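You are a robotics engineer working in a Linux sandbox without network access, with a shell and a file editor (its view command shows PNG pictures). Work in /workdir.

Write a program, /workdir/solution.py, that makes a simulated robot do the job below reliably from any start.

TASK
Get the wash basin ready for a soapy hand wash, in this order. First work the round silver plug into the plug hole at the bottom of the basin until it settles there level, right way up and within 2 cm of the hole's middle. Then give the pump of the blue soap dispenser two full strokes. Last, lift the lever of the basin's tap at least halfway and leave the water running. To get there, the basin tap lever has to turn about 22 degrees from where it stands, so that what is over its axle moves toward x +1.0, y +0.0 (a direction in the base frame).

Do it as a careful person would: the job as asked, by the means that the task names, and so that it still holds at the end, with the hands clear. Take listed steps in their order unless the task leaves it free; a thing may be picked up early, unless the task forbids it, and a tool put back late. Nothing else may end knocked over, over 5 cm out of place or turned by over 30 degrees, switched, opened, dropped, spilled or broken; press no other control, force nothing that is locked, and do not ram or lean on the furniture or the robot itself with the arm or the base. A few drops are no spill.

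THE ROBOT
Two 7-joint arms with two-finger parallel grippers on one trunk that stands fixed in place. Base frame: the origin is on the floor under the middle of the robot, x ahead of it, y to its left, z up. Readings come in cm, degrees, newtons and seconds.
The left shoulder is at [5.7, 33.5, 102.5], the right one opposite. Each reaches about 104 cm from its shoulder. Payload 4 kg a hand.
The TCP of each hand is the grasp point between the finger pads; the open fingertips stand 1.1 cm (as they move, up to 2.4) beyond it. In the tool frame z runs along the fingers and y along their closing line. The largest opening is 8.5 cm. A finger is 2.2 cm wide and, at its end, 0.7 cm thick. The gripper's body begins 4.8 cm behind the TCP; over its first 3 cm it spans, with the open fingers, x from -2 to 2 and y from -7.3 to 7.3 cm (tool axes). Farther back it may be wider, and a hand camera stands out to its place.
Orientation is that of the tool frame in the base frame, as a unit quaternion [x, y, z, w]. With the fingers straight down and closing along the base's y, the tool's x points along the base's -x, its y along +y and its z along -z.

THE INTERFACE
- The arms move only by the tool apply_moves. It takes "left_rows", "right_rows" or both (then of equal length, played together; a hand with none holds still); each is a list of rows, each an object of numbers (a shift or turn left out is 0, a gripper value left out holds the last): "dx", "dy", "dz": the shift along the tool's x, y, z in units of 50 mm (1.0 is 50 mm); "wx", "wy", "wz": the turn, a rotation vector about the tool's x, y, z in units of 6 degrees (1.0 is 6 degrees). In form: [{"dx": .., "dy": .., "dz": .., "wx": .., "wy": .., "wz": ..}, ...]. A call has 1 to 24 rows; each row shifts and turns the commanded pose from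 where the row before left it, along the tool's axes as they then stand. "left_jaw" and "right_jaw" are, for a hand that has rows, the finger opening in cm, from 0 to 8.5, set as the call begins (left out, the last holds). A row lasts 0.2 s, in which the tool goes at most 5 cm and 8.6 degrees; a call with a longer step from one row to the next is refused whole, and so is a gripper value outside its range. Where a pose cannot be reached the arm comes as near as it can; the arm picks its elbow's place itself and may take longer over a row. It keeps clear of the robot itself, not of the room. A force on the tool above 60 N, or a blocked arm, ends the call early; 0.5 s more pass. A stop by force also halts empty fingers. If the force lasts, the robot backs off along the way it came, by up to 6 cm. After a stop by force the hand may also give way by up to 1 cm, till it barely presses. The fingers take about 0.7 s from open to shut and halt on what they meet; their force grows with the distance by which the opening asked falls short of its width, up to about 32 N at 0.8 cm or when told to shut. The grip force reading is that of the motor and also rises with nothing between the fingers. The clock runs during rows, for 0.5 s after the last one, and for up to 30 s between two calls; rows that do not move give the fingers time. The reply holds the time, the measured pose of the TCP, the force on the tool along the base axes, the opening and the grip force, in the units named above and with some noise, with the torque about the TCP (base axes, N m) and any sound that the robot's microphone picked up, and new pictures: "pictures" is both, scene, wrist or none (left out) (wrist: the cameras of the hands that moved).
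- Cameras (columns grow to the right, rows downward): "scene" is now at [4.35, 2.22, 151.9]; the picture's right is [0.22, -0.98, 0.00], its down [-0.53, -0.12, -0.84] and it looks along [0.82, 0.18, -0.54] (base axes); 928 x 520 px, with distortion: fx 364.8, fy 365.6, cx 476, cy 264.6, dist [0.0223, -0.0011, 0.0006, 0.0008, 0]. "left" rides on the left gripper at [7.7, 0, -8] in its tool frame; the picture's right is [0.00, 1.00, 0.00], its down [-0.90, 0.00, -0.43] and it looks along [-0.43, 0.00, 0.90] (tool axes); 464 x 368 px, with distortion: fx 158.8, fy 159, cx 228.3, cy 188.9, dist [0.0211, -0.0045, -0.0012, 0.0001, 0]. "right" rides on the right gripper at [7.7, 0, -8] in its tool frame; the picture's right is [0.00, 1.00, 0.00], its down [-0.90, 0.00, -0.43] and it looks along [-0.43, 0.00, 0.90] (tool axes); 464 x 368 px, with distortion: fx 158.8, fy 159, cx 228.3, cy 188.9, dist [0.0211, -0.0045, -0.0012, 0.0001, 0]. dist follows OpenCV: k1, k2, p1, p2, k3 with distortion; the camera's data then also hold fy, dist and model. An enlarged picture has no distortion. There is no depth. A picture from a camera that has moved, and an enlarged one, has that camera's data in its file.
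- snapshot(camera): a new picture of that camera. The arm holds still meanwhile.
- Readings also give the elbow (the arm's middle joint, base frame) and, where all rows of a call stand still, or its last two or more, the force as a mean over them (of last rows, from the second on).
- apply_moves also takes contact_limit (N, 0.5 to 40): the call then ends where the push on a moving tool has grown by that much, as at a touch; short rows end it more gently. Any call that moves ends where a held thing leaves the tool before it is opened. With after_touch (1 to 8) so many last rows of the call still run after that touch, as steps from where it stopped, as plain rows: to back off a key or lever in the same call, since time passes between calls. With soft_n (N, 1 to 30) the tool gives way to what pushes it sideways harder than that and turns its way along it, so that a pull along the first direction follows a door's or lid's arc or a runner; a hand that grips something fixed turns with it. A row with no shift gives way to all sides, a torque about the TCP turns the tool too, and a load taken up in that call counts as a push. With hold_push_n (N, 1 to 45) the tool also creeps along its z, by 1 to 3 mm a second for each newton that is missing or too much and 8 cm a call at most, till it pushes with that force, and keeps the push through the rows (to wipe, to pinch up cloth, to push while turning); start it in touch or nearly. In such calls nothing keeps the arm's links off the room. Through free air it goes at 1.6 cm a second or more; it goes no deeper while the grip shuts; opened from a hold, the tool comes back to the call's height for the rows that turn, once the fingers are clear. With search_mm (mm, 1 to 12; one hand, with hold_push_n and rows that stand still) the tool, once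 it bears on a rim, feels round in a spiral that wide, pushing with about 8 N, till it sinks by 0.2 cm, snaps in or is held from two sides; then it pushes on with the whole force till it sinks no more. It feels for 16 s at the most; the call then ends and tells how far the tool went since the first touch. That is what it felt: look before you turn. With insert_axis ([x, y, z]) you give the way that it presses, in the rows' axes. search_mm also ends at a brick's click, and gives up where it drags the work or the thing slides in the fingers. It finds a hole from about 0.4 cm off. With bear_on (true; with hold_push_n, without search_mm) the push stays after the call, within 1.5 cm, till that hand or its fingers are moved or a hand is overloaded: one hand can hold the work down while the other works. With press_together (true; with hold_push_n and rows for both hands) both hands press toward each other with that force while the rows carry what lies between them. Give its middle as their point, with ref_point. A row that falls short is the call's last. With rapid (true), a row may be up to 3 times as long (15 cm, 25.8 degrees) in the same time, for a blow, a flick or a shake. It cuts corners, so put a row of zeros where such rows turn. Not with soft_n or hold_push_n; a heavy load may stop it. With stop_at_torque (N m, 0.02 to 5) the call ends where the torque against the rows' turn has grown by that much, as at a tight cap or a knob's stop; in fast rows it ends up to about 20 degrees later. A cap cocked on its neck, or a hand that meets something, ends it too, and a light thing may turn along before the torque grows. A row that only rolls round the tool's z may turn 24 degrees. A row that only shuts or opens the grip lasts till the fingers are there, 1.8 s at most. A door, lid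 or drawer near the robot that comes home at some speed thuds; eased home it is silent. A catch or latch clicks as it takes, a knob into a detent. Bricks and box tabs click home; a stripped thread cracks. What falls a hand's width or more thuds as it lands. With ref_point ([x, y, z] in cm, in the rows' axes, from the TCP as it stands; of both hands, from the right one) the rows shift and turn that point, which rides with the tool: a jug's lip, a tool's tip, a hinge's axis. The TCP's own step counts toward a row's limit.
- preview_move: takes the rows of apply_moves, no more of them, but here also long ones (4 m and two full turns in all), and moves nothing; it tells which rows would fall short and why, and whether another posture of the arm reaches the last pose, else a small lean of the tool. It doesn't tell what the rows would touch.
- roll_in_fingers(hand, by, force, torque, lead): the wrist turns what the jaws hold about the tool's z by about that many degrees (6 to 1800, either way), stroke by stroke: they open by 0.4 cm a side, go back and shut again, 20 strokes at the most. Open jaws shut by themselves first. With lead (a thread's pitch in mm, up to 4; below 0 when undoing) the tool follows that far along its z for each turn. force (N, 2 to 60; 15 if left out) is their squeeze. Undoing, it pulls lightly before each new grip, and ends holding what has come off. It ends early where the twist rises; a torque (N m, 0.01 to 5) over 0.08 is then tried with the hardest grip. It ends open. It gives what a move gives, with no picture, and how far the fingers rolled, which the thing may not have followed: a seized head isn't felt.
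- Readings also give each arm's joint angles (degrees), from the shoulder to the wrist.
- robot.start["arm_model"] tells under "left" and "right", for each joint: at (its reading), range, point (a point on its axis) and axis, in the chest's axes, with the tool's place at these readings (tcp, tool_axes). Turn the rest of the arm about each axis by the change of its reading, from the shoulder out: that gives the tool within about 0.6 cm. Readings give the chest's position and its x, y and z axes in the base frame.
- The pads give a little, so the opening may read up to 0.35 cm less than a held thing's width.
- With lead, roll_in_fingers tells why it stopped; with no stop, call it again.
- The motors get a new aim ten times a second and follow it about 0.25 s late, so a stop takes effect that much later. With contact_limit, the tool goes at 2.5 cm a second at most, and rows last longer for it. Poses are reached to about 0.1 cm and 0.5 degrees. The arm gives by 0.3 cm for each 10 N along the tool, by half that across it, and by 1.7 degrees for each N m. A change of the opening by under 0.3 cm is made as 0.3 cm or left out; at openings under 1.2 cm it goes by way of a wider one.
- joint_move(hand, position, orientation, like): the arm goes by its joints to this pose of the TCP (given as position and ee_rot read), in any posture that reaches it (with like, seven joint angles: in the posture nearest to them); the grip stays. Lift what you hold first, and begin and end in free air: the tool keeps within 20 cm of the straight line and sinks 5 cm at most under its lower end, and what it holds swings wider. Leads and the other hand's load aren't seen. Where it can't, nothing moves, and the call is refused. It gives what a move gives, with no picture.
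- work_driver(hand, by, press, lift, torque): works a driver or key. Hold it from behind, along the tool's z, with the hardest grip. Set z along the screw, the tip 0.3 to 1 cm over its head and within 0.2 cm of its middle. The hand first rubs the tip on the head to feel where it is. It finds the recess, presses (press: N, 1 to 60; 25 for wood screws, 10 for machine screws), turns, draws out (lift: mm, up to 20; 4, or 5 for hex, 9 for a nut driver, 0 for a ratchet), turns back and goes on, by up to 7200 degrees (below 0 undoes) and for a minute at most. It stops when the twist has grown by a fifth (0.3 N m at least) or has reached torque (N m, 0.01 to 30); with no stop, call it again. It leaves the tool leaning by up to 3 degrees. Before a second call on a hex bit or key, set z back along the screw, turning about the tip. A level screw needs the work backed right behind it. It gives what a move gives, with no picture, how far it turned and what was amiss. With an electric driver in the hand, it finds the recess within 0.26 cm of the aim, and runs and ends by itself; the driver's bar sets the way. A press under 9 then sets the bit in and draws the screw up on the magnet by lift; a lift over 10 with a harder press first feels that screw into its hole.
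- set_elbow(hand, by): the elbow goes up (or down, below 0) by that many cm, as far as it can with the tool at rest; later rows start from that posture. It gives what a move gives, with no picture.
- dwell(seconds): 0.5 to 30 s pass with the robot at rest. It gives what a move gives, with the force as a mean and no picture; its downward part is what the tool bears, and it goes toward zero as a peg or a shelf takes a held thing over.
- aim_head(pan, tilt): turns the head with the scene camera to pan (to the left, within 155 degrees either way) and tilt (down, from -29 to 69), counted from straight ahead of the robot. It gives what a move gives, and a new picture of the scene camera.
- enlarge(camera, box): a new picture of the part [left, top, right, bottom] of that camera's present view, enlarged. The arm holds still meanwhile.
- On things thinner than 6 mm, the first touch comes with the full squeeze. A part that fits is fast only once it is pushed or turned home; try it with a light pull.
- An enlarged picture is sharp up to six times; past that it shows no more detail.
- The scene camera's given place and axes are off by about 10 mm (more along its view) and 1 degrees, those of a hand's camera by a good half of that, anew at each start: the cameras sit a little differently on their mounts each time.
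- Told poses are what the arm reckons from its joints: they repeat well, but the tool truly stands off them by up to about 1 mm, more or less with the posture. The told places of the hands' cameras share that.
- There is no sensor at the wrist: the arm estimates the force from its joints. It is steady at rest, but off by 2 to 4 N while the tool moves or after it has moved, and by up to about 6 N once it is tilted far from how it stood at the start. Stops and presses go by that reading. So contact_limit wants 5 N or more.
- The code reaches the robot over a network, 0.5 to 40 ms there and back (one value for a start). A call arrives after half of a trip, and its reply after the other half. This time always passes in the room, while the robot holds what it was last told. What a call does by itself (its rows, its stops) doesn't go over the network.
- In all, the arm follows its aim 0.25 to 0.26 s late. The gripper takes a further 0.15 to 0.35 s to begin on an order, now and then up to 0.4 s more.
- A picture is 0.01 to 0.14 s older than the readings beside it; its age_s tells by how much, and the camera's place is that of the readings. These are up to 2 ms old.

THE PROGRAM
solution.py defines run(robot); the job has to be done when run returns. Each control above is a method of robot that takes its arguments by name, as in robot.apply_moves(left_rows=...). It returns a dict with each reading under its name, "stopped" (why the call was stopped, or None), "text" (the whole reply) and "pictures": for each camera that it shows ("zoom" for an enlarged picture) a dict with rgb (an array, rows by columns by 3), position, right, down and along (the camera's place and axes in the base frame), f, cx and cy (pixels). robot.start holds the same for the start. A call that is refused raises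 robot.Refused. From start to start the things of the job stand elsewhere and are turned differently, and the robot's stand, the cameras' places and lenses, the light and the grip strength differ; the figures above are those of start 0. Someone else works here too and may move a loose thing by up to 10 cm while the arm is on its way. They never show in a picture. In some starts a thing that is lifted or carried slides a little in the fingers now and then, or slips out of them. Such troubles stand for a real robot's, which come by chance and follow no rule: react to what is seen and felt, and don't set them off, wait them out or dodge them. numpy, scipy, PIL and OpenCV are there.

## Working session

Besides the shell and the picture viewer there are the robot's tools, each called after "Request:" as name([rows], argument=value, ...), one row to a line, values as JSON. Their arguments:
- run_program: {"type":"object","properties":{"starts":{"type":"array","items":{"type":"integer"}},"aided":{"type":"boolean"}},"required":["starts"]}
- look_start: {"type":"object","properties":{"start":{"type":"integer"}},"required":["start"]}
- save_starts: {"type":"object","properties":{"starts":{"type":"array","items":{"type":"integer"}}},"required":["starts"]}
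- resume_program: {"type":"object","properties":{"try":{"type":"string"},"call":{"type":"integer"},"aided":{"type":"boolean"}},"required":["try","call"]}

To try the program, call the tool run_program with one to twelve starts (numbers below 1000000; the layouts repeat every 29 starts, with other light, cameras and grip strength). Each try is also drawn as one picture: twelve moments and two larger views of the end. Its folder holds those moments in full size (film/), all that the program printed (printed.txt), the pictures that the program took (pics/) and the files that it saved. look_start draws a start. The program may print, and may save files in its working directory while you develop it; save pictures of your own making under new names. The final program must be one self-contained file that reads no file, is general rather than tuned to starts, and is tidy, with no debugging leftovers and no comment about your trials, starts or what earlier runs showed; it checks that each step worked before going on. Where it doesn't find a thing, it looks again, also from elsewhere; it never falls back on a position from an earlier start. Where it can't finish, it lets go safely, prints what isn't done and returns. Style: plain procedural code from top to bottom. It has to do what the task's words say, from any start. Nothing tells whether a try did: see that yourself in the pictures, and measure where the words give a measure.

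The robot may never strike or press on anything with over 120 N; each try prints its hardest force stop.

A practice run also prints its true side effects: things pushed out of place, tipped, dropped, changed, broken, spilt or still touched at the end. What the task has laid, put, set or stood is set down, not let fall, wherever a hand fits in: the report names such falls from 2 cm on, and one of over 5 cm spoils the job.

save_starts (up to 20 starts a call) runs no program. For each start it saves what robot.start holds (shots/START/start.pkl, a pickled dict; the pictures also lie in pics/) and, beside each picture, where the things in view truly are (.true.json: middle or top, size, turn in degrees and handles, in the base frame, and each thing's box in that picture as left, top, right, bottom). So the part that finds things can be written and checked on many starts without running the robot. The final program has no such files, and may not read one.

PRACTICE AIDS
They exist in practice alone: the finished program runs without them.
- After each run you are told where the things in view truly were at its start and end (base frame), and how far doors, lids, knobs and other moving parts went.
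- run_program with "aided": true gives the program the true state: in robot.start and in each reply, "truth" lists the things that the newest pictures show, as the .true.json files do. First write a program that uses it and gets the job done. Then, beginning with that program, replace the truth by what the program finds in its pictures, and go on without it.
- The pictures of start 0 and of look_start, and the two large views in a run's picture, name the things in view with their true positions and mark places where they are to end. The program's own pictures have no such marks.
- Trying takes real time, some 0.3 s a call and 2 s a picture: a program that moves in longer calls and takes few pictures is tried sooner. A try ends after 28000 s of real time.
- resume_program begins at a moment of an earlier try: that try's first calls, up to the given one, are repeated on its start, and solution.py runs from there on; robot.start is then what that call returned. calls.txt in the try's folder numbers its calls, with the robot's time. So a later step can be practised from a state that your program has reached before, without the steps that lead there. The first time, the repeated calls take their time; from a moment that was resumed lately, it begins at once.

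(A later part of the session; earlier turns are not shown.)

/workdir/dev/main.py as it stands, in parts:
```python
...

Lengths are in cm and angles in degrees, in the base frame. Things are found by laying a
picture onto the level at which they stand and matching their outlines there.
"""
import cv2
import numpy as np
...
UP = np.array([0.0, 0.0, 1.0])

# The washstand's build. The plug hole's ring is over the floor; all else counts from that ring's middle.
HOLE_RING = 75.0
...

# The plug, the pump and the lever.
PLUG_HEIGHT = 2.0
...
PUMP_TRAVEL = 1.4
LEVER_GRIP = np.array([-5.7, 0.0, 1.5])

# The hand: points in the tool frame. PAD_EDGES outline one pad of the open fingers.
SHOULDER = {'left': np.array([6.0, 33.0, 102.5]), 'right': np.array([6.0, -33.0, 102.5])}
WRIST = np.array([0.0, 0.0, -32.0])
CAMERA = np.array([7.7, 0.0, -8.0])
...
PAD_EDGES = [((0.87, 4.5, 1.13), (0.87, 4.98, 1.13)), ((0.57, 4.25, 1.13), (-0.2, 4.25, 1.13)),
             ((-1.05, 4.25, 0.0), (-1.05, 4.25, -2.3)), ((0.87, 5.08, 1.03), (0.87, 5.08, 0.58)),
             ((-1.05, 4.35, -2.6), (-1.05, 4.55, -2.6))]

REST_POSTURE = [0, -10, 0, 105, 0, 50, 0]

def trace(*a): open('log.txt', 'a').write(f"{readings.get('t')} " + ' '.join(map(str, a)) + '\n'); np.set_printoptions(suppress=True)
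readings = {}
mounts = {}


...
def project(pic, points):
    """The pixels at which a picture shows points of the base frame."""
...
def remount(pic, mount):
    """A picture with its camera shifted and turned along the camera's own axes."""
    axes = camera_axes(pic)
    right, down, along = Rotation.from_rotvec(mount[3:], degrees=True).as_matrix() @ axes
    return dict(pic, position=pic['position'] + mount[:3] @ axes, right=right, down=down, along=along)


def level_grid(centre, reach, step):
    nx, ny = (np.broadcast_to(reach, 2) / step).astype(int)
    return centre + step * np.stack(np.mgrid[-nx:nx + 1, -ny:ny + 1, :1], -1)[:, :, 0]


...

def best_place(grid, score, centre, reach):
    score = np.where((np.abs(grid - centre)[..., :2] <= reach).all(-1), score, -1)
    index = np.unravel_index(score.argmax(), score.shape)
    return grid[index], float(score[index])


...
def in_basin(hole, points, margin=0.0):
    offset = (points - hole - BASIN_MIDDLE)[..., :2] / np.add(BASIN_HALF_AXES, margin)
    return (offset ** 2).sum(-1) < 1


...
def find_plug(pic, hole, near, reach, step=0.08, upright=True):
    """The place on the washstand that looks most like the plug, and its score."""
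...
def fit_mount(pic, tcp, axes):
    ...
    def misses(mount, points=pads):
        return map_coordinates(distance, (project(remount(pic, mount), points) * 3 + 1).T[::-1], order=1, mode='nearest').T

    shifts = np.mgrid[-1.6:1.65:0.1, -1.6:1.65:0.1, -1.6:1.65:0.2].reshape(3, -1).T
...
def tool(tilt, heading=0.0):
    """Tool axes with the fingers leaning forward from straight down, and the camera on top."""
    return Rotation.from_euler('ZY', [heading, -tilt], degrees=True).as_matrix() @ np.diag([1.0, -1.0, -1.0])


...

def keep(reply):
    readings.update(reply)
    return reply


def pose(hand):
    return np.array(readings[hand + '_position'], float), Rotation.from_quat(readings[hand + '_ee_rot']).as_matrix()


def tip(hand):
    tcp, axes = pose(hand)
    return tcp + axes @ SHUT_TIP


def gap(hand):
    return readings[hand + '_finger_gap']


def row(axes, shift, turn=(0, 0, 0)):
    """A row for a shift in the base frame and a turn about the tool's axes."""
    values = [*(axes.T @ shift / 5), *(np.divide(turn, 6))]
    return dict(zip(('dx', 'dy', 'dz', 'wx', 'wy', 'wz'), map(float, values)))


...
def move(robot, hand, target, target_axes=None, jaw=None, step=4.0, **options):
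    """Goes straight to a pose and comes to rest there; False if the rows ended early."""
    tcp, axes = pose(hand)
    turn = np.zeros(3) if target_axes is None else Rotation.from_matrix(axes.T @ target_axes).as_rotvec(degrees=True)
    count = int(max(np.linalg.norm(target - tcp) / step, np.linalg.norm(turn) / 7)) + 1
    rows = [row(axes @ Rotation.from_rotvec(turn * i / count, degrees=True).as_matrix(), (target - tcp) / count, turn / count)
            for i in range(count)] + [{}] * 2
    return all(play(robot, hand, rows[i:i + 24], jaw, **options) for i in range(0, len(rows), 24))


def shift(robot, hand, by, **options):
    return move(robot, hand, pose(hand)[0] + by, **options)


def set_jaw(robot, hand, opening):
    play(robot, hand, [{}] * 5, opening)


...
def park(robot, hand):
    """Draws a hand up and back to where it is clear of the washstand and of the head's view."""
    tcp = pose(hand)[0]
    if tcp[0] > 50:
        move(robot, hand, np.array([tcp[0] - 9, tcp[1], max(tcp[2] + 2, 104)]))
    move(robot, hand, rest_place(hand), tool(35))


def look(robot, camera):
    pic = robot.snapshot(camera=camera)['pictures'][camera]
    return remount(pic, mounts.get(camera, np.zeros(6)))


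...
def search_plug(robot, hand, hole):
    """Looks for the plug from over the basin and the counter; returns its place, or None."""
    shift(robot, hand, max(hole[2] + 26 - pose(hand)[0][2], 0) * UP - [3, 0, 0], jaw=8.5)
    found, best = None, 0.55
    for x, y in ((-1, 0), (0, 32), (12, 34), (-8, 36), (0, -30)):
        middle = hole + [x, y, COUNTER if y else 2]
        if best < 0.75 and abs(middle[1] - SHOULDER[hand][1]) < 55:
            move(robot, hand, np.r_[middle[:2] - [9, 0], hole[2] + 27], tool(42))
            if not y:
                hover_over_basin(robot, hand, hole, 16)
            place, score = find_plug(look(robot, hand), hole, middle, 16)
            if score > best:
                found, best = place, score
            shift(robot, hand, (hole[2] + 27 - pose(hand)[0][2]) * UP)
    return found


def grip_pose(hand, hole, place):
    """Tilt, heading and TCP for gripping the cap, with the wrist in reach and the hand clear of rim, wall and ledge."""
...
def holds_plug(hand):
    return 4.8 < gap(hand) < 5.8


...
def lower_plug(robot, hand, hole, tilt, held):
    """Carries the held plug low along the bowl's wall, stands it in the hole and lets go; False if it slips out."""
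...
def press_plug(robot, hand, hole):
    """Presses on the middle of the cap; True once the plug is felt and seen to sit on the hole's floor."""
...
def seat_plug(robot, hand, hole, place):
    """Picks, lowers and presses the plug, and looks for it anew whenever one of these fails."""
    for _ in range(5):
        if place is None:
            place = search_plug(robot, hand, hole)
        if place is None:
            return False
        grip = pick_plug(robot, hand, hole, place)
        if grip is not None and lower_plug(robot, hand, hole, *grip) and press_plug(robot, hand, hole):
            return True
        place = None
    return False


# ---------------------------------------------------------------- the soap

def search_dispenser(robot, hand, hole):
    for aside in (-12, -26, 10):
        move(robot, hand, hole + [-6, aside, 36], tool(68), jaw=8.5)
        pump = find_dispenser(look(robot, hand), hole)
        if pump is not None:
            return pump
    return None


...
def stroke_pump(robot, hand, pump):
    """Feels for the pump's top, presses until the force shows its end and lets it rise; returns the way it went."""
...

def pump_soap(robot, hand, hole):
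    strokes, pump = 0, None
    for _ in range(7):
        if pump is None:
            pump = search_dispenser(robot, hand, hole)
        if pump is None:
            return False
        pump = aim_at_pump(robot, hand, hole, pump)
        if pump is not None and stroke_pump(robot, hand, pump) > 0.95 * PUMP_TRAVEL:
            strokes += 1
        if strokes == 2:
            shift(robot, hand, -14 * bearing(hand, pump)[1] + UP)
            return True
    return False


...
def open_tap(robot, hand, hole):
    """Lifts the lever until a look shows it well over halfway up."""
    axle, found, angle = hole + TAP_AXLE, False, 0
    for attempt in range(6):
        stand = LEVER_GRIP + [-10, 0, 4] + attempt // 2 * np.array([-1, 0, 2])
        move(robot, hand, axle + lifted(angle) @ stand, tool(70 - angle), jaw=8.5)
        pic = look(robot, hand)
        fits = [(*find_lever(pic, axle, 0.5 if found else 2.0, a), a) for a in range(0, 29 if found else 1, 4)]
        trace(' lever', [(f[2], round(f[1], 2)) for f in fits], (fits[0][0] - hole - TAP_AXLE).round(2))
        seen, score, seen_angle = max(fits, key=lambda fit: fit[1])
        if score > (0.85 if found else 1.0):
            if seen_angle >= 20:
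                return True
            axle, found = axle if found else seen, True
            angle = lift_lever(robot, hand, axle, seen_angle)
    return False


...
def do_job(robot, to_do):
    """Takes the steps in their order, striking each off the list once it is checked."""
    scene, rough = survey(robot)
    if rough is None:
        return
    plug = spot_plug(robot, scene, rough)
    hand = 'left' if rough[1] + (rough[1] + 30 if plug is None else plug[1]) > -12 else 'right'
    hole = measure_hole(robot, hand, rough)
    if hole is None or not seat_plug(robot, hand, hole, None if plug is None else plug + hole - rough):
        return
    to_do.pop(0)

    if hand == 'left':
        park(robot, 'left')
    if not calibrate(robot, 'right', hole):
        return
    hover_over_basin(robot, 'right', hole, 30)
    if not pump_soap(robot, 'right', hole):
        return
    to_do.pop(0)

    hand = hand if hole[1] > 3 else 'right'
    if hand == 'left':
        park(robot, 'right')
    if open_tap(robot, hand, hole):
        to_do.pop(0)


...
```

```bash
cd /workdir && python - <<'EOF'
s=open('dev/main.py').read()

def sub(old,new):
    global s
    assert s.count(old)==1,(s.count(old),old)
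    s=s.replace(old,new)

sub('''Lengths are in cm and angles in degrees, in the base frame. Things are found by laying a
picture onto the level at which they stand and matching their outlines there.
''','''Lengths are in cm and angles in degrees, in the base frame. Things are found by laying a
picture onto the level at which they stand and matching their outlines there. The head finds
the basin roughly; the hand cameras then find each thing anew as the hand closes in on it.
''')
sub('''# The washstand's build. The plug hole's ring is over the floor; all else counts from that ring's middle.''',
    '''# The washstand's build. HOLE_RING is the plug hole's height over the floor; all else counts from the hole.''')
sub('''# The plug, the pump and the lever.''','''# The plug, the pump and the lever. LEVER_GRIP counts from the tap's axle, with the tap shut.''')
sub('''# The hand: points in the tool frame. PAD_EDGES outline one pad of the open fingers.
SHOULDER = {'left': np.array([6.0, 33.0, 102.5]), 'right': np.array([6.0, -33.0, 102.5])}
''','''# The arms.
SHOULDER = {'left': np.array([6.0, 33.0, 102.5]), 'right': np.array([6.0, -33.0, 102.5])}
REST_POSTURE = [0, -10, 0, 105, 0, 50, 0]

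# The hand: points in the tool frame. PAD_EDGES outline one pad of the open fingers.
''')
sub('''
REST_POSTURE = [0, -10, 0, 105, 0, 50, 0]

def trace''','''
def trace''')
sub('''readings = {}
mounts = {}
''','''# The robot's newest readings, and the measured offset of each hand camera on its mount.
readings = {}
mounts = {}
''')
sub('''def level_grid(centre, reach, step):
''','''def level_grid(centre, reach, step):
    """Points of a level grid that reaches so far to each side of its centre."""
''')
sub('''def best_place(grid, score, centre, reach):
''','''def best_place(grid, score, centre, reach):
    """The grid's point with the highest score within reach of a centre, and that score."""
''')
sub('''def keep(reply):
''','''def keep(reply):
    """Takes a reply's readings as the newest."""
''')
sub('''def tip(hand):
''','''def tip(hand):
    """The lower edge of the shut fingertips."""
''')
sub('''def search_dispenser(robot, hand, hole):
''','''def search_dispenser(robot, hand, hole):
    """Looks for the dispenser from several places in front of the wall; returns the pump's rough place, or None."""
''')
sub('''def pump_soap(robot, hand, hole):
    strokes, pump = 0, None
''','''def pump_soap(robot, hand, hole):
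    """Works the pump until two strokes have gone its whole way."""
    strokes, pump = 0, None
''')
sub('''        if pump is not None and stroke_pump(robot, hand, pump) > 0.95 * PUMP_TRAVEL:
            strokes += 1
''','''        depth = 0.0 if pump is None else stroke_pump(robot, hand, pump)
        if depth > 0.95 * PUMP_TRAVEL:
            strokes += 1
            print(f'Soap stroke {strokes}: the fingertips went down {depth:.1f} cm.')
''')
sub('''        if grip is not None and lower_plug(robot, hand, hole, *grip) and press_plug(robot, hand, hole):
            return True
        place = None
''','''        if grip is not None and lower_plug(robot, hand, hole, *grip) and press_plug(robot, hand, hole):
            print('The plug is seated.')
            return True
        print('The plug is not in the hole yet; looking for it.')
        place = None
''')
sub('''            if seen_angle >= 20:
                return True
''','''            if seen_angle >= 20:
                print(f'The tap lever stands at about {seen_angle} degrees.')
                return True
''')
sub('''    hand = 'left' if rough[1] + (rough[1] + 30 if plug is None else plug[1]) > -12 else 'right'
''','''    midway = rough if plug is None else (rough + plug) / 2
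    hand = 'left' if midway[1] > (-20 if plug is None else -6) else 'right'
''')
open('dev/main.py','w').write(s)
EOF
cat > dev/build.py <<'EOF'
import re
out=[]
for l in open('/workdir/dev/main.py'):
    t=l.strip()
    if t.startswith('def trace(') or t.startswith('trace(') or ': trace(' in t: continue
    out.append(l)
open('/workdir/solution.py','w').write(''.join(out))
EOF
python dev/build.py; grep -n trace solution.py; python -m pyflakes solution.py 2>&1 | head; awk 'length>120{print FILENAME": "FNR": "length}' solution.py; sed -n 1,56p solution.py; sed -n '/^def pick_plug/,/^# -.* the soap/p' solution.py
```

```text
python3.13: No module named pyflakes
solution.py: 277: 123
solution.py: 344: 126
"""Gets a wash basin ready: seats the plug, pumps the soap twice and opens the tap.

Lengths are in cm and angles in degrees, in the base frame. Things are found by laying a
picture onto the level at which they stand and matching their outlines there. The head finds
the basin roughly; the hand cameras then find each thing anew as the hand closes in on it.
"""
import cv2
import numpy as np
from scipy.ndimage import map_coordinates, maximum_filter
from scipy.spatial.transform import Rotation

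UP = np.array([0.0, 0.0, 1.0])

# The washstand's build. HOLE_RING is the plug hole's height over the floor; all else counts from the hole.
HOLE_RING = 75.0
HOLE_DEPTH = 0.5
COUNTER = 13.0
COUNTER_HALF_WIDTH = 49.0
BASIN_RIM = 14.3
BASIN_MIDDLE = np.array([-1.7, 0.0, 13.7])
BASIN_HALF_AXES = (23.7, 28.0)
BOWL_BACK, BOWL_FRONT, BOWL_SIDE = 10.7, 23.3, 22.0
TAP_AXLE = np.array([16.2, -1.0, 19.9])
MIRROR_LEDGE = 25.0

# The plug, the pump and the lever. LEVER_GRIP counts from the tap's axle, with the tap shut.
PLUG_HEIGHT = 2.0
CAP_HEIGHT = 1.3
CAP_RADIUS = 2.65
DISPENSER_HEIGHT = 18.3
PUMP_TRAVEL = 1.4
LEVER_GRIP = np.array([-5.7, 0.0, 1.5])

# The arms.
SHOULDER = {'left': np.array([6.0, 33.0, 102.5]), 'right': np.array([6.0, -33.0, 102.5])}
REST_POSTURE = [0, -10, 0, 105, 0, 50, 0]

# The hand: points in the tool frame. PAD_EDGES outline one pad of the open fingers.
WRIST = np.array([0.0, 0.0, -32.0])
CAMERA = np.array([7.7, 0.0, -8.0])
SHUT_TIP = np.array([-1.1, 0.0, 2.4])
GRIPPING_TIP = np.array([-1.1, 0.0, 1.95])
UNDERSIDE = np.array([[-1.1, 3.9, 1.95], [-1.1, -3.9, 1.95], [-2, 7, -4], [-2, -7, -4], [-8, 3, -10], [-8, -3, -10]])
PAD_EDGES = [((0.87, 4.5, 1.13), (0.87, 4.98, 1.13)), ((0.57, 4.25, 1.13), (-0.2, 4.25, 1.13)),
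             ((-1.05, 4.25, 0.0), (-1.05, 4.25, -2.3)), ((0.87, 5.08, 1.03), (0.87, 5.08, 0.58)),
             ((-1.05, 4.35, -2.6), (-1.05, 4.55, -2.6))]

# The robot's newest readings, and the measured offset of each hand camera on its mount.
readings = {}
mounts = {}


class Stuck(Exception):
    """A move through what should be free air was stopped."""


def pick_plug(robot, hand, hole, place):
    """Closes in on the plug, looking after every step, and lifts it.

    Returns the tool's tilt and the middle of the plug's underside in the tool frame, or None.
    """
    stands = [(-8, 0, 11), (-2, 0, 4), (0, 0, 0)]
    stage, blind, misses = 0, 0, 0
    for _ in range(14):
        tilt, heading, tcp = grip_pose(hand, hole, place)
        axes = tool(tilt, heading)
        if stage < 2:
            move(robot, hand, tcp + stands[stage] + np.multiply((-4, -3, 4), blind), axes, jaw=7)
        else:
            move(robot, hand, tcp + 2.2 * UP, axes)
            move(robot, hand, tcp, axes, step=0.4, contact_limit=6)
        seen, score = find_plug(look(robot, hand), hole, place, (15, 12, 2)[stage])
        still = score > 0.55 and np.linalg.norm((seen - place)[:2]) < (25, 1.5, 0.6)[stage]
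        if stage == 2:
            if still:
                set_jaw(robot, hand, 0)
                held = axes.T @ (seen - pose(hand)[0]) * [1, 0, 1]
                if holds_plug(hand) and shift(robot, hand, 3.3 * UP - [0.5, 0, 0], step=1) and holds_plug(hand):
                    return tilt, held
                set_jaw(robot, hand, 7)
                misses += 1
            shift(robot, hand, 4 * UP - [1, 0, 0])
        if blind == 2 and score < 0.55 or misses == 2:
            return None
        if score > 0.55:
            place, stage, blind = seen, stage + 1 if still and stage < 2 else 1, 0
        else:
            stage, blind = 0, blind + (stage == 0)
    return None


def lower_plug(robot, hand, hole, tilt, held):
    """Carries the held plug low along the bowl's wall, stands it in the hole and lets go; False if it slips out."""
    seat = hole - HOLE_DEPTH * UP
    tcp, axes = pose(hand)
    x, y, _ = tcp + axes @ held - hole
    way = [(seat + [-1, np.sign(y) * out, up], 0) for out, up in ((18.5, 16.8), (14, 10.5), (10, 6)) if out < abs(y)]
    for foot, heading in way + [(seat + 2.5 * UP, bearing(hand, hole)[0])]:
        axes = tool(min(tilt, 46), heading)
        if not move(robot, hand, foot - axes @ held, axes, step=1.5) or not holds_plug(hand):
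            return False
    seen = find_held_plug(look(robot, hand), foot)
    shift(robot, hand, (foot - (foot if seen is None else seen)) * [1, 1, 0] - UP)
    shift(robot, hand, -3 * UP, step=0.3, contact_limit=6)
    set_down = holds_plug(hand)
    set_jaw(robot, hand, 7)
    shift(robot, hand, 3 * UP - 2 * bearing(hand, hole)[1], step=2)
    return set_down


def plug_in_hole(robot, hand, hole):
    """The plug's place if it is seen upright over the hole, or None."""
    heading, ahead = bearing(hand, hole)
    move(robot, hand, hole - 5 * ahead + 7 * UP, tool(42, heading), jaw=7)
    pic = look(robot, hand)
    place, score = find_plug(pic, hole, hole, 6)
    _, overturned = find_plug(pic, hole, hole, 6, upright=False)
    return place if score > max(overturned, 0.55) and np.linalg.norm((place - hole)[:2]) < 1.2 else None


def press_plug(robot, hand, hole):
    """Presses on the middle of the cap; True once the plug is felt and seen to sit on the hole's floor."""
    top = hole[2] - HOLE_DEPTH + PLUG_HEIGHT
    for force in (18, 27, 36):
        place = plug_in_hole(robot, hand, hole)
        if place is None:
            break
        if abs(feel_height(robot, hand, np.r_[place[:2], top], force) - top) < 0.15:
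            return plug_in_hole(robot, hand, hole) is not None
    return False


def seat_plug(robot, hand, hole, place):
    """Picks, lowers and presses the plug, and looks for it anew whenever one of these fails."""
    for _ in range(5):
        if place is None:
            place = search_plug(robot, hand, hole)
        if place is None:
            return False
        grip = pick_plug(robot, hand, hole, place)
        if grip is not None and lower_plug(robot, hand, hole, *grip) and press_plug(robot, hand, hole):
            print('The plug is seated.')
            return True
        print('The plug is not in the hole yet; looking for it.')
        place = None
    return False


# ---------------------------------------------------------------- the soap
```

```bash
cd /workdir && python - <<'EOF'
s=open('dev/main.py').read()
def sub(old,new):
    global s
    assert s.count(old)==1,(s.count(old),old)
    s=s.replace(old,new)
a=s.index('def pick_plug('); b=s.index('def lower_plug(')
s=s[:a]+'''def view_plug(robot, hand, hole, place, stand, reach):
    """Looks for the plug from a stand that counts from the pose for gripping it; returns its place, or None."""
    tilt, heading, tcp = grip_pose(hand, hole, place)
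    move(robot, hand, tcp + stand, tool(tilt, heading), jaw=7)
    seen, score = find_plug(look(robot, hand), hole, place, reach)
    return seen if score > PLUG_SEEN else None


def approach_plug(robot, hand, hole, place):
    """Follows the plug until it is seen right under the fingers, drawing back for a wider view when it is lost."""
    for stand in ((-8, 0, 11), (-12, -3, 15), (-16, -6, 19)):
        seen = view_plug(robot, hand, hole, place, stand, 15)
        for _ in range(3):
            if seen is None:
                break
            place, seen = seen, view_plug(robot, hand, hole, seen, (-2, 0, 4), 12)
            if seen is not None and np.linalg.norm((seen - place)[:2]) < 1.5:
                return seen
    return None


def pick_plug(robot, hand, hole, place):
    """Grips the plug's cap and lifts it; returns the tool's tilt and the plug's foot in the tool frame, or None."""
    for _ in range(3):
        place = approach_plug(robot, hand, hole, place)
        if place is None:
            break
        tilt, heading, tcp = grip_pose(hand, hole, place)
        axes = tool(tilt, heading)
        move(robot, hand, tcp + 2.2 * UP, axes)
        move(robot, hand, tcp, axes, step=0.4, contact_limit=6)
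        seen, score = find_plug(look(robot, hand), hole, place, 2)
        if score > PLUG_SEEN and np.linalg.norm((seen - place)[:2]) < 0.6:
            set_jaw(robot, hand, 0)
            trace(' grip', tilt, round(heading), gap(hand))
            held = axes.T @ (seen - pose(hand)[0]) * [1, 0, 1]
            if holds_plug(hand) and shift(robot, hand, 3.3 * UP - [0.5, 0, 0], step=1) and holds_plug(hand):
                return tilt, held
            set_jaw(robot, hand, 7)
        shift(robot, hand, 4 * UP - [1, 0, 0])
    return None


'''+s[b:]
sub('''LEVER_GRIP = np.array([-5.7, 0.0, 1.5])
''','''LEVER_GRIP = np.array([-5.7, 0.0, 1.5])

# The least score at which an outline is taken for the plug.
PLUG_SEEN = 0.55
''')
sub('found, best = None, 0.55','found, best = None, PLUG_SEEN')
sub('max(overturned, 0.55)','max(overturned, PLUG_SEEN)')
sub('''        return map_coordinates(distance, (project(remount(pic, mount), points) * 3 + 1).T[::-1], order=1, mode='nearest').T
''','''        pixels = project(remount(pic, mount), points) * 3 + 1
        return map_coordinates(distance, pixels.T[::-1], order=1, mode='nearest').T
''')
sub('''    rows = [row(axes @ Rotation.from_rotvec(turn * i / count, degrees=True).as_matrix(), (target - tcp) / count, turn / count)
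            for i in range(count)] + [{}] * 2
''','''    on_the_way = (axes @ Rotation.from_rotvec(turn * i / count, degrees=True).as_matrix() for i in range(count))
    rows = [row(turned, (target - tcp) / count, turn / count) for turned in on_the_way] + [{}] * 2
''')
sub('''    shift(robot, hand, (foot - (foot if seen is None else seen)) * [1, 1, 0] - UP)
''','''    slid = np.zeros(3) if seen is None else (seen - foot) * [1, 1, 0]
    shift(robot, hand, -slid - UP)
''')
open('dev/main.py','w').write(s)
EOF
python dev/build.py; sed -n '/^def do_job/,$p' solution.py
for d in runs/02[0-3]_* runs/030_*; do echo -n "$d: "; grep -E "spot|dispenser|  plug 0|pump" $d/log.txt | awk '{printf "%s %s %s %s %s | ", $2,$3,$4,$5,$6}' | sed -E 's/([0-9]+\.[0-9])[0-9]+/\1/g; s/106\.[0-9]\]?//g; s/dispenser/d/g; s/pump/p/g' | cut -c1-175; echo; done
```

```text
def do_job(robot, to_do):
    """Takes the steps in their order, striking each off the list once it is checked."""
    scene, rough = survey(robot)
    if rough is None:
        return
    plug = spot_plug(robot, scene, rough)
    midway = rough if plug is None else (rough + plug) / 2
    hand = 'left' if midway[1] > (-20 if plug is None else -6) else 'right'
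    hole = measure_hole(robot, hand, rough)
    if hole is None or not seat_plug(robot, hand, hole, None if plug is None else plug + hole - rough):
        return
    to_do.pop(0)

    if hand == 'left':
        park(robot, 'left')
    if not calibrate(robot, 'right', hole):
        return
    hover_over_basin(robot, 'right', hole, 30)
    if not pump_soap(robot, 'right', hole):
        return
    to_do.pop(0)

    hand = hand if hole[1] > 3 else 'right'
    if hand == 'left':
        park(robot, 'right')
    if open_tap(robot, hand, hole):
        to_do.pop(0)


def let_go(robot, hand):
    """Sets down what a hand still holds and draws the hand clear."""
    if holds_plug(hand):
        shift(robot, hand, -30 * UP, step=0.5, contact_limit=6)
    if pose(hand)[0][0] > 50:
        set_jaw(robot, hand, 7)
        park(robot, hand)


def run(robot):
    readings.clear()
    mounts.clear()
    keep(robot.start)
    to_do = ['seating the plug', 'two strokes of the soap pump', 'opening the tap']
    try:
        do_job(robot, to_do)
    except (Stuck, robot.Refused) as reason:
        print('Broke off:', reason)
    for hand in ('left', 'right'):
        try:
            let_go(robot, hand)
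        except (Stuck, robot.Refused) as reason:
            print(f'The {hand} hand is not clear:', reason)
    print('Not done: ' + ', '.join(to_do) if to_do else 'The basin is ready.')
runs/020_start32: 
runs/020_start33: 
runs/020_start44: 
runs/021_start30: 
runs/022_start33: 
runs/023_start34: spot [82.6 37.6 88. ] | d [ 93.5 -20.6  | plug 0 42 [85.3 39.8 | d [ 99.9 -19.7  | p [ 99.6 -19.9  | p [ 99.7 -19.9  | p [ 99.7 -19.9  | d [100.0 -19.8  ] | p [ 99.6 -20.0  | 

runs/023_start35: spot [96.5 41.8 88. ] | d [102.9 -13.8  ] | plug 0 42 [91.5 39.9 | d [ 99.5 -14.7  | p [ 99.3 -14.9  | p [ 99.6 -14.9  | p [ 99.7 -14.9  | d [ 99.6 -14.7  | p [ 99.3 -14.9  | 

runs/023_start36: spot [95.6 34.2 88. ] | d [101.1 -13.3  ] | plug 0 42 [92.6 31.7 | d [100.1 -14.3  ] | p [ 99.6 -14.4  | p [ 99.7 -14.4  | p [ 99.7 -14.4  | d [100.1 -14.2  ] | p [ 99.6 -14.4

runs/023_start37: spot [84.4 49.4 88. ] | d [ 99.1 -8.6  | plug 0 42 [81.4 47.4 | plug 0 42 [77.0 5.5 | 

runs/023_start38: spot [74.4 38.4 88. ] | d [ 96.3 -9.6  | plug 0 42 [75.3 38.8 | d [ 99.8 -9.3  | p [ 99.5 -9.5  | p [ 99.7 -9.5  | p [ 99.7 -9.5  | d [100.0 -9.3  ] | p [ 99.6 -9.6  | p [ 99.

runs/023_start39: spot [71.2 40. 88. ] | d [100.6 -15.5  ] | plug 0 42 [68.8 37.9 | d [100.0 -15.2  ] | p [ 99.7 -15.4  | p [ 99.7 -15.4  | p [ 99.8 -15.3  | d [100.1 -15.2  ] | p [ 99.7 -15.4 

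runs/023_start40: spot [70.9 36.8 88. ] | d [ 95.5 -17.1  | plug 0 42 [71.9 36.5 | d [ 99.0 -18.1  | p [ 97.9 -18.2  | p [ 98.1 -18.2  | p [ 98.1 -18.2  | d [ 99.0 -18.0  | p [ 97.9 -18.2  | p 

runs/023_start41: spot [72.3 26.8 88. ] | d [ 98.9 -32.4  | plug 0 42 [73.1 28.2 | d [100.4 -30.7  ] | p [ 99.9 -30.9  | p [ 99.8 -30.9  | p [ 99.8 -31.0  | d [100.4 -30.7  ] | p [ 99.8 -30.9  

runs/023_start42: spot [81.6 43.4 88. ] | d [ 97.4 -9.2  | plug 0 42 [82.5 42.0 | d [100.1 -11.0  ] | p [ 99.6 -11.1  | p [ 99.7 -11.0  | p [ 99.7 -11.  | d [100.4 -10.8  ] | p [ 99.7 -11.0  | 

runs/023_start43: spot [84.3 33.2 88. ] | d [ 97.6 -12.9  | plug 0 42 [84.3 31.7 | d [100.2 -14.1  ] | p [ 99.8 -14.3  | p [ 99.8 -14.4  | p [ 99.8 -14.3  | d [100.3 -14.1  ] | p [ 99.8 -14.3  

runs/023_start45: spot [85.6 42.2 88. ] | d [ 97.3 -13.9  | plug 0 42 [85.9 41.0 | d [ 99.8 -14.2  | p [ 99.4 -14.4  | p [ 99.7 -14.3  | p [ 99.7 -14.4  | d [ 99.9 -14.1  | p [ 99.5 -14.4  | p 

runs/023_start46: spot [82.3 39.6 88. ] | d [ 97.0 -9.8  | plug 0 42 [83.4 40.1 | d [100.1 -9.8  ] | p [ 99.7 -10.0  | p [ 99.8 -9.9  | p [ 99.8 -9.9  | d [100.2 -9.7  ] | p [ 99.7 -9.9  | p [ 

runs/030_start31: d [ 99.5 -30.9  | d [100.3 -30.9  ] | p [ 99.9 -30.8  | p [ 99.8 -30.8  | p [ 99.8 -30.8  | d [100.3 -30.8  ] | p [ 99.9 -30.9  | p [ 99.9 -30.9  | p [ 99.9 -30.9  | 

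runs/030_start37: d [ 99.6 -10.0  | d [100.4 -9.8  32 | p [ 99.9 -10.0  | p [ 99.8 -9.9  | p [ 99.8 -10.0  | d [100.4 -9.8  31 | p [ 99.9 -10.  | p [ 99.8 -10.  | p [ 99.8 -10.  | 

runs/030_start47: d [ 99.2 -10.0  | d [100.3 -9.9  32 | p [ 99.9 -10.1  | p [ 99.9 -10.1  | p [ 99.9 -10.0  | d [100.3 -9.9  32 | p [ 99.9 -10.1  | p [ 99.9 -10.1  | p [ 99.9 -10.1  | 

runs/030_start53: d [ 83.7 -59.0  | d [ 84.7 -59.1  | p [ 84.6 -59.1  | p [ 84.8 -59.1  | p [ 84.8 -59.2  | d [ 84.9 -59.1  | p [ 84.6 -59.1  | p [ 84.8 -59.1  | p [ 84.8 -59.2  | 
grep: runs/020_start32/log.txt: No such file or directory
grep: runs/020_start33/log.txt: No such file or directory
grep: runs/020_start44/log.txt: No such file or directory
grep: runs/021_start30/log.txt: No such file or directory
grep: runs/022_start33/log.txt: No such file or directory
```

```bash
cd /workdir && python - <<'EOF'
s=open('dev/main.py').read()
def sub(old,new):
    global s
    assert s.count(old)==1,(s.count(old),old)
    s=s.replace(old,new)
sub('''def keep(reply):
''','''def within_span(hand, point):
    """Whether a point lies near enough to a hand's own side to be worked on."""
    return abs(point[1] - SHOULDER[hand][1]) < 55


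def keep(reply):
''')
sub("if best < 0.75 and abs(middle[1] - SHOULDER[hand][1]) < 55:","if best < 0.75 and within_span(hand, middle):")
sub('''    midway = rough if plug is None else (rough + plug) / 2
    hand = 'left' if midway[1] > (-20 if plug is None else -6) else 'right'
''','''    hands = [hand for hand in ('left', 'right') if within_span(hand, rough)]
    hand = hands[0] if plug is None else min(hands, key=lambda hand: np.linalg.norm(plug - SHOULDER[hand]))
''')
sub('''    hand = hand if hole[1] > 3 else 'right'
    if hand == 'left':
        park(robot, 'right')
''','''    # The right hand stays for the tap unless that lies clearly nearer to the left one.
    if hand == 'left' and hole[1] > 3:
        park(robot, 'right')
    else:
        hand = 'right'
''')
open('dev/main.py','w').write(s)
EOF
cat > dev/h4.py <<'EOF'


_state = {'plug': 0, 'pump': 0}
_fp, _fpump, _run = find_plug, find_pump, run
def find_plug(pic, hole, near, reach, step=0.08, upright=True):
    place, score = _fp(pic, hole, near, reach, step, upright)
    _state['plug'] += 1
    n = _state['plug']
    if _state['k'] == 3 and n <= 2:
        print('head blind'); return place, 0.0
    if n == _state['k'] + 1 and _state['k'] < 3 or _state['k'] == 2 and n == 2:
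        if n == 3: 
            # the sighting from close by agrees with the false one before it
            place = _state['false']
        else:
            while True:
                a = _state['rng'].uniform(0, 2 * np.pi); p = place + 10 * np.array([np.cos(a), np.sin(a), 0])
                o = p - hole
                if -12 < o[0] < 22 and abs(o[1]) < 45 and not in_basin(hole, p, 3): break
            print('plug sighting', n, 'shifted by', (p - place).round(1)); place = _state['false'] = p
        score = 0.9
    return place, score
def find_pump(pic, near, reach):
    pump = _fpump(pic, near, reach)
    _state['pump'] += 1
    if _state['pump'] == _state['k'] % 2 + 1 and pump is not None:
        d = np.array([-6.0, -8.0, 0]) if _state['k'] < 2 else np.array([-2, -9.8, 0])
        print('pump sighting', _state['pump'], 'shifted by', d); return pump + d
    return pump
def run(robot):
    h = int(round(abs(robot.start['left_position'][0]) * 100))
    _state.update(k=h % 4, rng=np.random.default_rng(h))
    _run(robot)
EOF
cat dev/main.py dev/h4.py > solution.py
```

```text
(no output)
```

Request:
run_program(starts=[5,18,19,26,22,24], aided=true)

```text
start 5: the program ran to its end; ended at 178 s after 123 calls; force stops 0; side effects: none; picture: runs/035_start5/film.png
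truly, at the start (base frame, cm): basin plug middle [85.3, 39.9, 89.0], turned 133.0 degrees; soap dispenser pump middle [98.9, -19.4, 105.7], slid to -0.0 (shut 0.0, open 1.4); basin tap lever middle [91.6, -5.5, 95.7], turned to -0.0 degrees (shut 0.0, open 28.0)
truly, at the end (base frame, cm): basin plug middle [77.4, -4.5, 75.5], turned 102.0 degrees; soap dispenser pump middle [98.9, -19.5, 105.7], slid to -0.0 (shut 0.0, open 1.4); basin tap lever middle [92.2, -5.5, 96.5], turned to 28.0 degrees (shut 0.0, open 28.0)
truly, parts that move: soap dispenser pump slides from 0 (shut) to 14 (open) mm: -0 at the start, -0 to -0 on the way, -0 at the end; basin tap lever turns from 0 (shut) to 28 (open) degrees: -0 at the start, -0 to 28 on the way, 28 at the end; vanity second door turns from 0 (shut) to 88 (open) degrees: 0 at the start, 0 to 0 on the way, 0 at the end; vanity centre door turns from 0 (shut) to 88 (open) degrees: 0 at the start, 0 to 0 on the way, 0 at the end; vanity fourth door turns from 0 (shut) to 88 (open) degrees: 0 at the start, 0 to 0 on the way, 0 at the end; shower gel flip cap turns from 0 (shut) to 130 (open) degrees: -0 at the start, -0 to -0 on the way, -0 at the end; vanity first door turns from 0 (shut) to 88 (open) degrees: 0 at the start, 0 to 0 on the way, 0 at the end; shampoo flip cap turns from 0 (shut) to 130 (open) degrees: -0 at the start, -0 to -0 on the way, -0 at the end
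plug sighting 1 shifted by [ 7.8 -6.3  0. ]
The plug is not in the hole yet; looking for it.
The plug is seated.
pump sighting 1 shifted by [-6. -8.  0.]
Soap stroke 1: the fingertips went down 1.6 cm.
Soap stroke 2: the fingertips went down 1.6 cm.
The tap lever stands at about 28 degrees.
The basin is ready.

start 18: the program ran to its end; ended at 173 s after 112 calls; force stops 0; side effects: none; picture: runs/035_start18/film.png
truly, at the start (base frame, cm): basin plug middle [69.9, 49.4, 89.0], turned 163.0 degrees; soap dispenser pump middle [98.9, -9.5, 105.7], slid to -0.0 (shut 0.0, open 1.4); basin tap lever middle [91.6, 4.5, 95.7], turned to -0.0 degrees (shut 0.0, open 28.0)
truly, at the end (base frame, cm): soap dispenser pump middle [98.9, -9.5, 105.7], slid to -0.0 (shut 0.0, open 1.4); basin tap lever middle [92.2, 4.5, 96.5], turned to 28.0 degrees (shut 0.0, open 28.0)
truly, parts that move: soap dispenser pump slides from 0 (shut) to 14 (open) mm: -0 at the start, -0 to -0 on the way, -0 at the end; basin tap lever turns from 0 (shut) to 28 (open) degrees: -0 at the start, -0 to 28 on the way, 28 at the end; vanity centre door turns from 0 (shut) to 88 (open) degrees: 0 at the start, 0 to 0 on the way, 0 at the end; vanity second door turns from 0 (shut) to 88 (open) degrees: 0 at the start, 0 to 0 on the way, 0 at the end; vanity fourth door turns from 0 (shut) to 88 (open) degrees: 0 at the start, 0 to 0 on the way, 0 at the end; vanity first door turns from 0 (shut) to 88 (open) degrees: 0 at the start, 0 to 0 on the way, 0 at the end; shower gel flip cap turns from 0 (shut) to 130 (open) degrees: -0 at the start, -0 to -0 on the way, -0 at the end; shampoo flip cap turns from 0 (shut) to 130 (open) degrees: -0 at the start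, -0 to -0 on the way, -0 at the end
plug sighting 2 shifted by [ 9.8 -2.1  0. ]
The plug is seated.
pump sighting 2 shifted by [-6. -8.  0.]
Soap stroke 1: the fingertips went down 1.7 cm.
Soap stroke 2: the fingertips went down 1.7 cm.
The tap lever stands at about 28 degrees.
The basin is ready.

start 19: the program ran to its end; ended at 175 s after 122 calls; force stops 0; side effects: none; picture: runs/035_start19/film.png
truly, at the start (base frame, cm): basin plug middle [75.3, 38.6, 89.0], turned -78.0 degrees; soap dispenser pump middle [98.9, -20.8, 105.7], slid to -0.0 (shut 0.0, open 1.4); basin tap lever middle [91.6, -0.5, 95.7], turned to -0.0 degrees (shut 0.0, open 28.0)
truly, at the end (base frame, cm): basin plug middle [77.5, 0.2, 75.5], turned -103.0 degrees; soap dispenser pump middle [98.9, -20.9, 105.7], slid to -0.0 (shut 0.0, open 1.4); basin tap lever middle [92.2, -0.5, 96.5], turned to 28.0 degrees (shut 0.0, open 28.0)
truly, parts that move: soap dispenser pump slides from 0 (shut) to 14 (open) mm: -0 at the start, -0 to -0 on the way, -0 at the end; basin tap lever turns from 0 (shut) to 28 (open) degrees: -0 at the start, -0 to 28 on the way, 28 at the end; vanity centre door turns from 0 (shut) to 88 (open) degrees: 0 at the start, 0 to 0 on the way, 0 at the end; vanity second door turns from 0 (shut) to 88 (open) degrees: 0 at the start, 0 to 0 on the way, 0 at the end; vanity fourth door turns from 0 (shut) to 88 (open) degrees: 0 at the start, 0 to 0 on the way, 0 at the end; vanity first door turns from 0 (shut) to 88 (open) degrees: 0 at the start, 0 to 0 on the way, 0 at the end; shower gel flip cap turns from 0 (shut) to 130 (open) degrees: -0 at the start, -0 to -0 on the way, -0 at the end; shampoo flip cap turns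 from 0 (shut) to 130 (open) degrees: -0 at the start, -0 to -0 on the way, -0 at the end
plug sighting 2 shifted by [-9.7 -2.3  0. ]
The plug is seated.
pump sighting 1 shifted by [-2.  -9.8  0. ]
Soap stroke 1: the fingertips went down 1.7 cm.
Soap stroke 2: the fingertips went down 1.7 cm.
The tap lever stands at about 28 degrees.
The basin is ready.

start 26: the program ran to its end; ended at 168 s after 113 calls; force stops 0; side effects: none; picture: runs/035_start26/film.png
truly, at the start (base frame, cm): basin plug middle [77.5, 44.4, 89.0], turned -76.0 degrees; soap dispenser pump middle [98.9, -15.9, 105.7], slid to -0.0 (shut 0.0, open 1.4); basin tap lever middle [91.6, 4.5, 95.7], turned to -0.0 degrees (shut 0.0, open 28.0)
truly, at the end (base frame, cm): soap dispenser pump middle [98.9, -15.9, 105.7], slid to -0.0 (shut 0.0, open 1.4); basin tap lever middle [92.2, 4.5, 96.5], turned to 28.0 degrees (shut 0.0, open 28.0)
truly, parts that move: soap dispenser pump slides from 0 (shut) to 14 (open) mm: -0 at the start, -0 to -0 on the way, -0 at the end; basin tap lever turns from 0 (shut) to 28 (open) degrees: -0 at the start, -0 to 28 on the way, 28 at the end; vanity centre door turns from 0 (shut) to 88 (open) degrees: 0 at the start, 0 to 0 on the way, 0 at the end; vanity second door turns from 0 (shut) to 88 (open) degrees: 0 at the start, 0 to 0 on the way, 0 at the end; vanity fourth door turns from 0 (shut) to 88 (open) degrees: 0 at the start, 0 to 0 on the way, 0 at the end; vanity first door turns from 0 (shut) to 88 (open) degrees: 0 at the start, 0 to 0 on the way, 0 at the end; shower gel flip cap turns from 0 (shut) to 130 (open) degrees: -0 at the start, -0 to -0 on the way, -0 at the end; shampoo flip cap turns from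 0 (shut) to 130 (open) degrees: -0 at the start, -0 to -0 on the way, -0 at the end
plug sighting 2 shifted by [-8.3 -5.6  0. ]
The plug is seated.
pump sighting 1 shifted by [-2.  -9.8  0. ]
Soap stroke 1: the fingertips went down 1.6 cm.
Soap stroke 2: the fingertips went down 1.6 cm.
The tap lever stands at about 28 degrees.
The basin is ready.

start 22: the program ran to its end; ended at 165 s after 115 calls; force stops 0; side effects: none; picture: runs/035_start22/film.png
truly, at the start (base frame, cm): basin plug middle [92.2, 30.0, 89.0], turned -5.0 degrees; soap dispenser pump middle [98.9, -19.5, 105.7], slid to -0.0 (shut 0.0, open 1.4); basin tap lever middle [91.6, -5.5, 95.7], turned to -0.0 degrees (shut 0.0, open 28.0)
truly, at the end (base frame, cm): basin plug middle [77.5, -4.7, 75.5], turned -36.0 degrees; soap dispenser pump middle [99.0, -19.6, 105.7], slid to -0.0 (shut 0.0, open 1.4); basin tap lever middle [92.2, -5.5, 96.5], turned to 28.0 degrees (shut 0.0, open 28.0)
truly, parts that move: soap dispenser pump slides from 0 (shut) to 14 (open) mm: -0 at the start, -0 to -0 on the way, -0 at the end; basin tap lever turns from 0 (shut) to 28 (open) degrees: -0 at the start, -0 to 28 on the way, 28 at the end; vanity centre door turns from 0 (shut) to 88 (open) degrees: 0 at the start, 0 to 0 on the way, 0 at the end; vanity second door turns from 0 (shut) to 88 (open) degrees: 0 at the start, 0 to 0 on the way, 0 at the end; vanity fourth door turns from 0 (shut) to 88 (open) degrees: 0 at the start, 0 to 0 on the way, 0 at the end; shower gel flip cap turns from 0 (shut) to 130 (open) degrees: -0 at the start, -0 to -0 on the way, -0 at the end; vanity first door turns from 0 (shut) to 88 (open) degrees: 0 at the start, 0 to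 0 on the way, 0 at the end; shampoo flip cap turns from 0 (shut) to 130 (open) degrees: -0 at the start, -0 to -0 on the way, -0 at the end
head blind
head blind
The plug is seated.
pump sighting 2 shifted by [-2.  -9.8  0. ]
Soap stroke 1: the fingertips went down 1.6 cm.
Soap stroke 2: the fingertips went down 1.6 cm.
The tap lever stands at about 28 degrees.
The basin is ready.

start 24: the program ran to its end; ended at 145 s after 98 calls; force stops 0; side effects: none; picture: runs/035_start24/film.png
truly, at the start (base frame, cm): basin plug middle [84.3, -1.7, 89.0], turned 107.0 degrees; soap dispenser pump middle [83.9, -58.8, 105.7], slid to -0.0 (shut 0.0, open 1.4); basin tap lever middle [76.6, -45.5, 95.7], turned to -0.0 degrees (shut 0.0, open 28.0)
truly, at the end (base frame, cm): soap dispenser pump middle [83.9, -58.8, 105.7], slid to -0.0 (shut 0.0, open 1.4); basin tap lever middle [77.2, -45.5, 96.5], turned to 28.0 degrees (shut 0.0, open 28.0)
truly, parts that move: soap dispenser pump slides from 0 (shut) to 14 (open) mm: -0 at the start, -0 to -0 on the way, -0 at the end; basin tap lever turns from 0 (shut) to 28 (open) degrees: -0 at the start, -0 to 28 on the way, 28 at the end; vanity centre door turns from 0 (shut) to 88 (open) degrees: 0 at the start, 0 to 0 on the way, 0 at the end; vanity second door turns from 0 (shut) to 88 (open) degrees: 0 at the start, 0 to 0 on the way, 0 at the end; vanity first door turns from 0 (shut) to 88 (open) degrees: 0 at the start, 0 to 0 on the way, 0 at the end; shampoo flip cap turns from 0 (shut) to 130 (open) degrees: -0 at the start, -0 to -0 on the way, -0 at the end; shower gel flip cap turns from 0 (shut) to 130 (open) degrees: -0 at the start, -0 to -0 on the way, -0 at the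 end; shower wall-side door turns from 0 (shut) to 36 (open) degrees: 31 at the start, 31 to 31 on the way, 31 at the end
plug sighting 1 shifted by [-6.7 -7.4  0. ]
The plug is seated.
pump sighting 1 shifted by [-6. -8.  0.]
Soap stroke 1: the fingertips went down 1.6 cm.
Soap stroke 2: the fingertips went down 1.6 cm.
Broke off: stopped in row 3 (right hand): the arm was blocked (hand on something outside); the commanded pose is now the measured one
Not done: opening the tap
```

```bash
cd /workdir && tail -12 runs/035_start24/log.txt | cut -c1-200; tail -8 runs/035_start24/calls.txt; echo; tail -8 runs/030_start53/log.txt | cut -c1-200; grep -l -i "pump" dev/e*.py; grep -il "slid\|pump\|stroke" runs/0[01]*/printed.txt; head -c 1500 runs/009_start4/printed.txt
```

```text
108.4  pump [ 85.15 -59.09 106.11] 1.63
113.6  touch True [0.02 0.05 0.24]
118.8  stroke 1.58 ['a touch in row 11;'] None
123.8  lever [(0, 1.52)] [0.8  0.16 0.  ]
129.4  pinch 2.18 [-0.11  0.05  0.01]
130.6  swing 8 2.9 [-4.6, 2.7, -7.6]
131.7  swing 16 11.0 [-7.4, 3.6, -12.7]
132.8  swing 22 21.0 [-5.5, 1.8, -15.7]
134.0  swing 26 21.7 [-10.2, 1.6, -20.1]
135.1  swing 28 22.1 [-16.6, 3.7, -25.5]
136.2  swing 28 22.1 [-23.1, 4.1, -25.3]
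137.8  STOP stopped in row 3 (right hand): the arm was blocked (hand on something outside); the commanded pose is now the measured one [ 73.77 -45.19  99.32] 2.18
91 132.8 s apply_moves
92 134.0 s apply_moves
93 135.1 s apply_moves
94 136.2 s apply_moves
95 137.8 s apply_moves
96 140.2 s apply_moves
97 141.7 s apply_moves
98 145.0 s apply_moves

115.6  stroke 1.62 ['a touch in row 11;'] None
120.5  lever [(0, 1.54)] [ 0.08 -0.08  0.  ]
126.0  pinch 2.21 [-0.04 -0.05 -0.01]
127.1  swing 8 2.5 [-2.9, 3.4, -9.0]
128.2  swing 16 12.6 [-6.4, 5.0, -11.8]
129.3  swing 22 22.2 [-6.1, 4.3, -12.9]
130.5  swing 26 24.0 [-7.6, 4.2, -14.4]
136.3  lever [(0, 0.45), (4, 0.47), (8, 0.5), (12, 0.57), (16, 0.59), (20, 0.82), (24, 1.07), (28, 1.18)] [ 0.16 -0.16  0.  ]
dev/e2.py
dev/e4.py
dev/e6.py
runs/004_start0/printed.txt
runs/005_start0/printed.txt
runs/006_start4/printed.txt
runs/007_start4/printed.txt
runs/008_start4/printed.txt
runs/009_start4/printed.txt
runs/011_start2/printed.txt
runs/011_start24/printed.txt
runs/011_start27/printed.txt
runs/011_start8/printed.txt
runs/012_start2/printed.txt
runs/014_start27/printed.txt
runs/015_start24/printed.txt
runs/016_start8/printed.txt
runs/018_start30/printed.txt
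runs/018_start31/printed.txt
   truth []
right joint [39.99, -39.98, 115.05] [-3.8, -20.1, 12.0, 112.8, -6.5, 53.2, 18.9] None 7.3
left joint [40.02, 38.01, 115.05] [-1.2, -20.7, 9.3, 113.2, -3.5, 52.8, 12.2] None 15.1
   truth [('basin plug', [82.4, 41.2, 89.0], 0, None)]
19.3 l [81.6  41.12 96.52] err [-0.06 -0.08 -0.13] 0.3 F [-0.2, -3.4, -1.6] gap 7.05 [ -3  42  10  72 -24  30  25] 
   truth [('basin plug', [82.4, 41.2, 89.0], 0, None)]
20.0 l [81.74 41.19 93.53] err [ 0.08 -0.01  0.38] 0.4 F [-0.7, -1.2, 0.5] gap 7.05 [ -4  44   8  74 -24  26  26] 
21.7 l [81.6  41.05 90.31] err [-0.06 -0.15 -0.34] 0.5 F [-0.1, -2.4, -1.0] gap 7.05 [ -5  47   6  75 -25  22  27] 
23.7 jaw 0 5.36 37.0 F [0.14, -2.15, -0.8] [81.6, 41.08, 90.35] None
   truth [('basin plug', [82.4, 41.0, 89.0], 0, None)]
25.1 l [81.61 41.27 94.06] err [-0.05  0.07 -0.09] 0.2 F [-0.2, -1.9, -1.2] gap 5.36 [ -4  44   8  73 -24  27  26] 
26.9 l [76.25 20.49 93.97] err [-0.05 -0.01 -0.03] 0.4 F [-0.7, -2.3, 0.1] gap 5.36 [  4  39  -3  84 -20  22  33] 
29.5 l [70.33  3.93 82.05] err [ 0.03 -0.07  0.05] 0.2 F [0.2, -2.7, -0.7] gap 5.36 [ 28  48   4  92 -24   2  20] 
30.5 l [74.64  1.57 79.93] err [ 0.02 -0.01 -0.02] 0.2 F [-0.8, -2.8, 0.5] gap 5.36 [ 30  55   8  81 -25   7  18] 
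31.2 l [76.66  0.77 78.5 ] err [ 0.04 -0.01  0.05] 0.5 F [-0.3, -1.8, -1.9] gap 5.36 [ 30  58   9  75 -24   9  18] 
33.0 l [76.56  0.81 77.1 ] err [-0.06  0.03  2.65] 0.6 F [-0.5, -2.5, 1.4] gap 5.36 [ 29  60   8  76 -24   8  18] stopped in row 6 (
34.7 jaw 6.5 6.55 0
```

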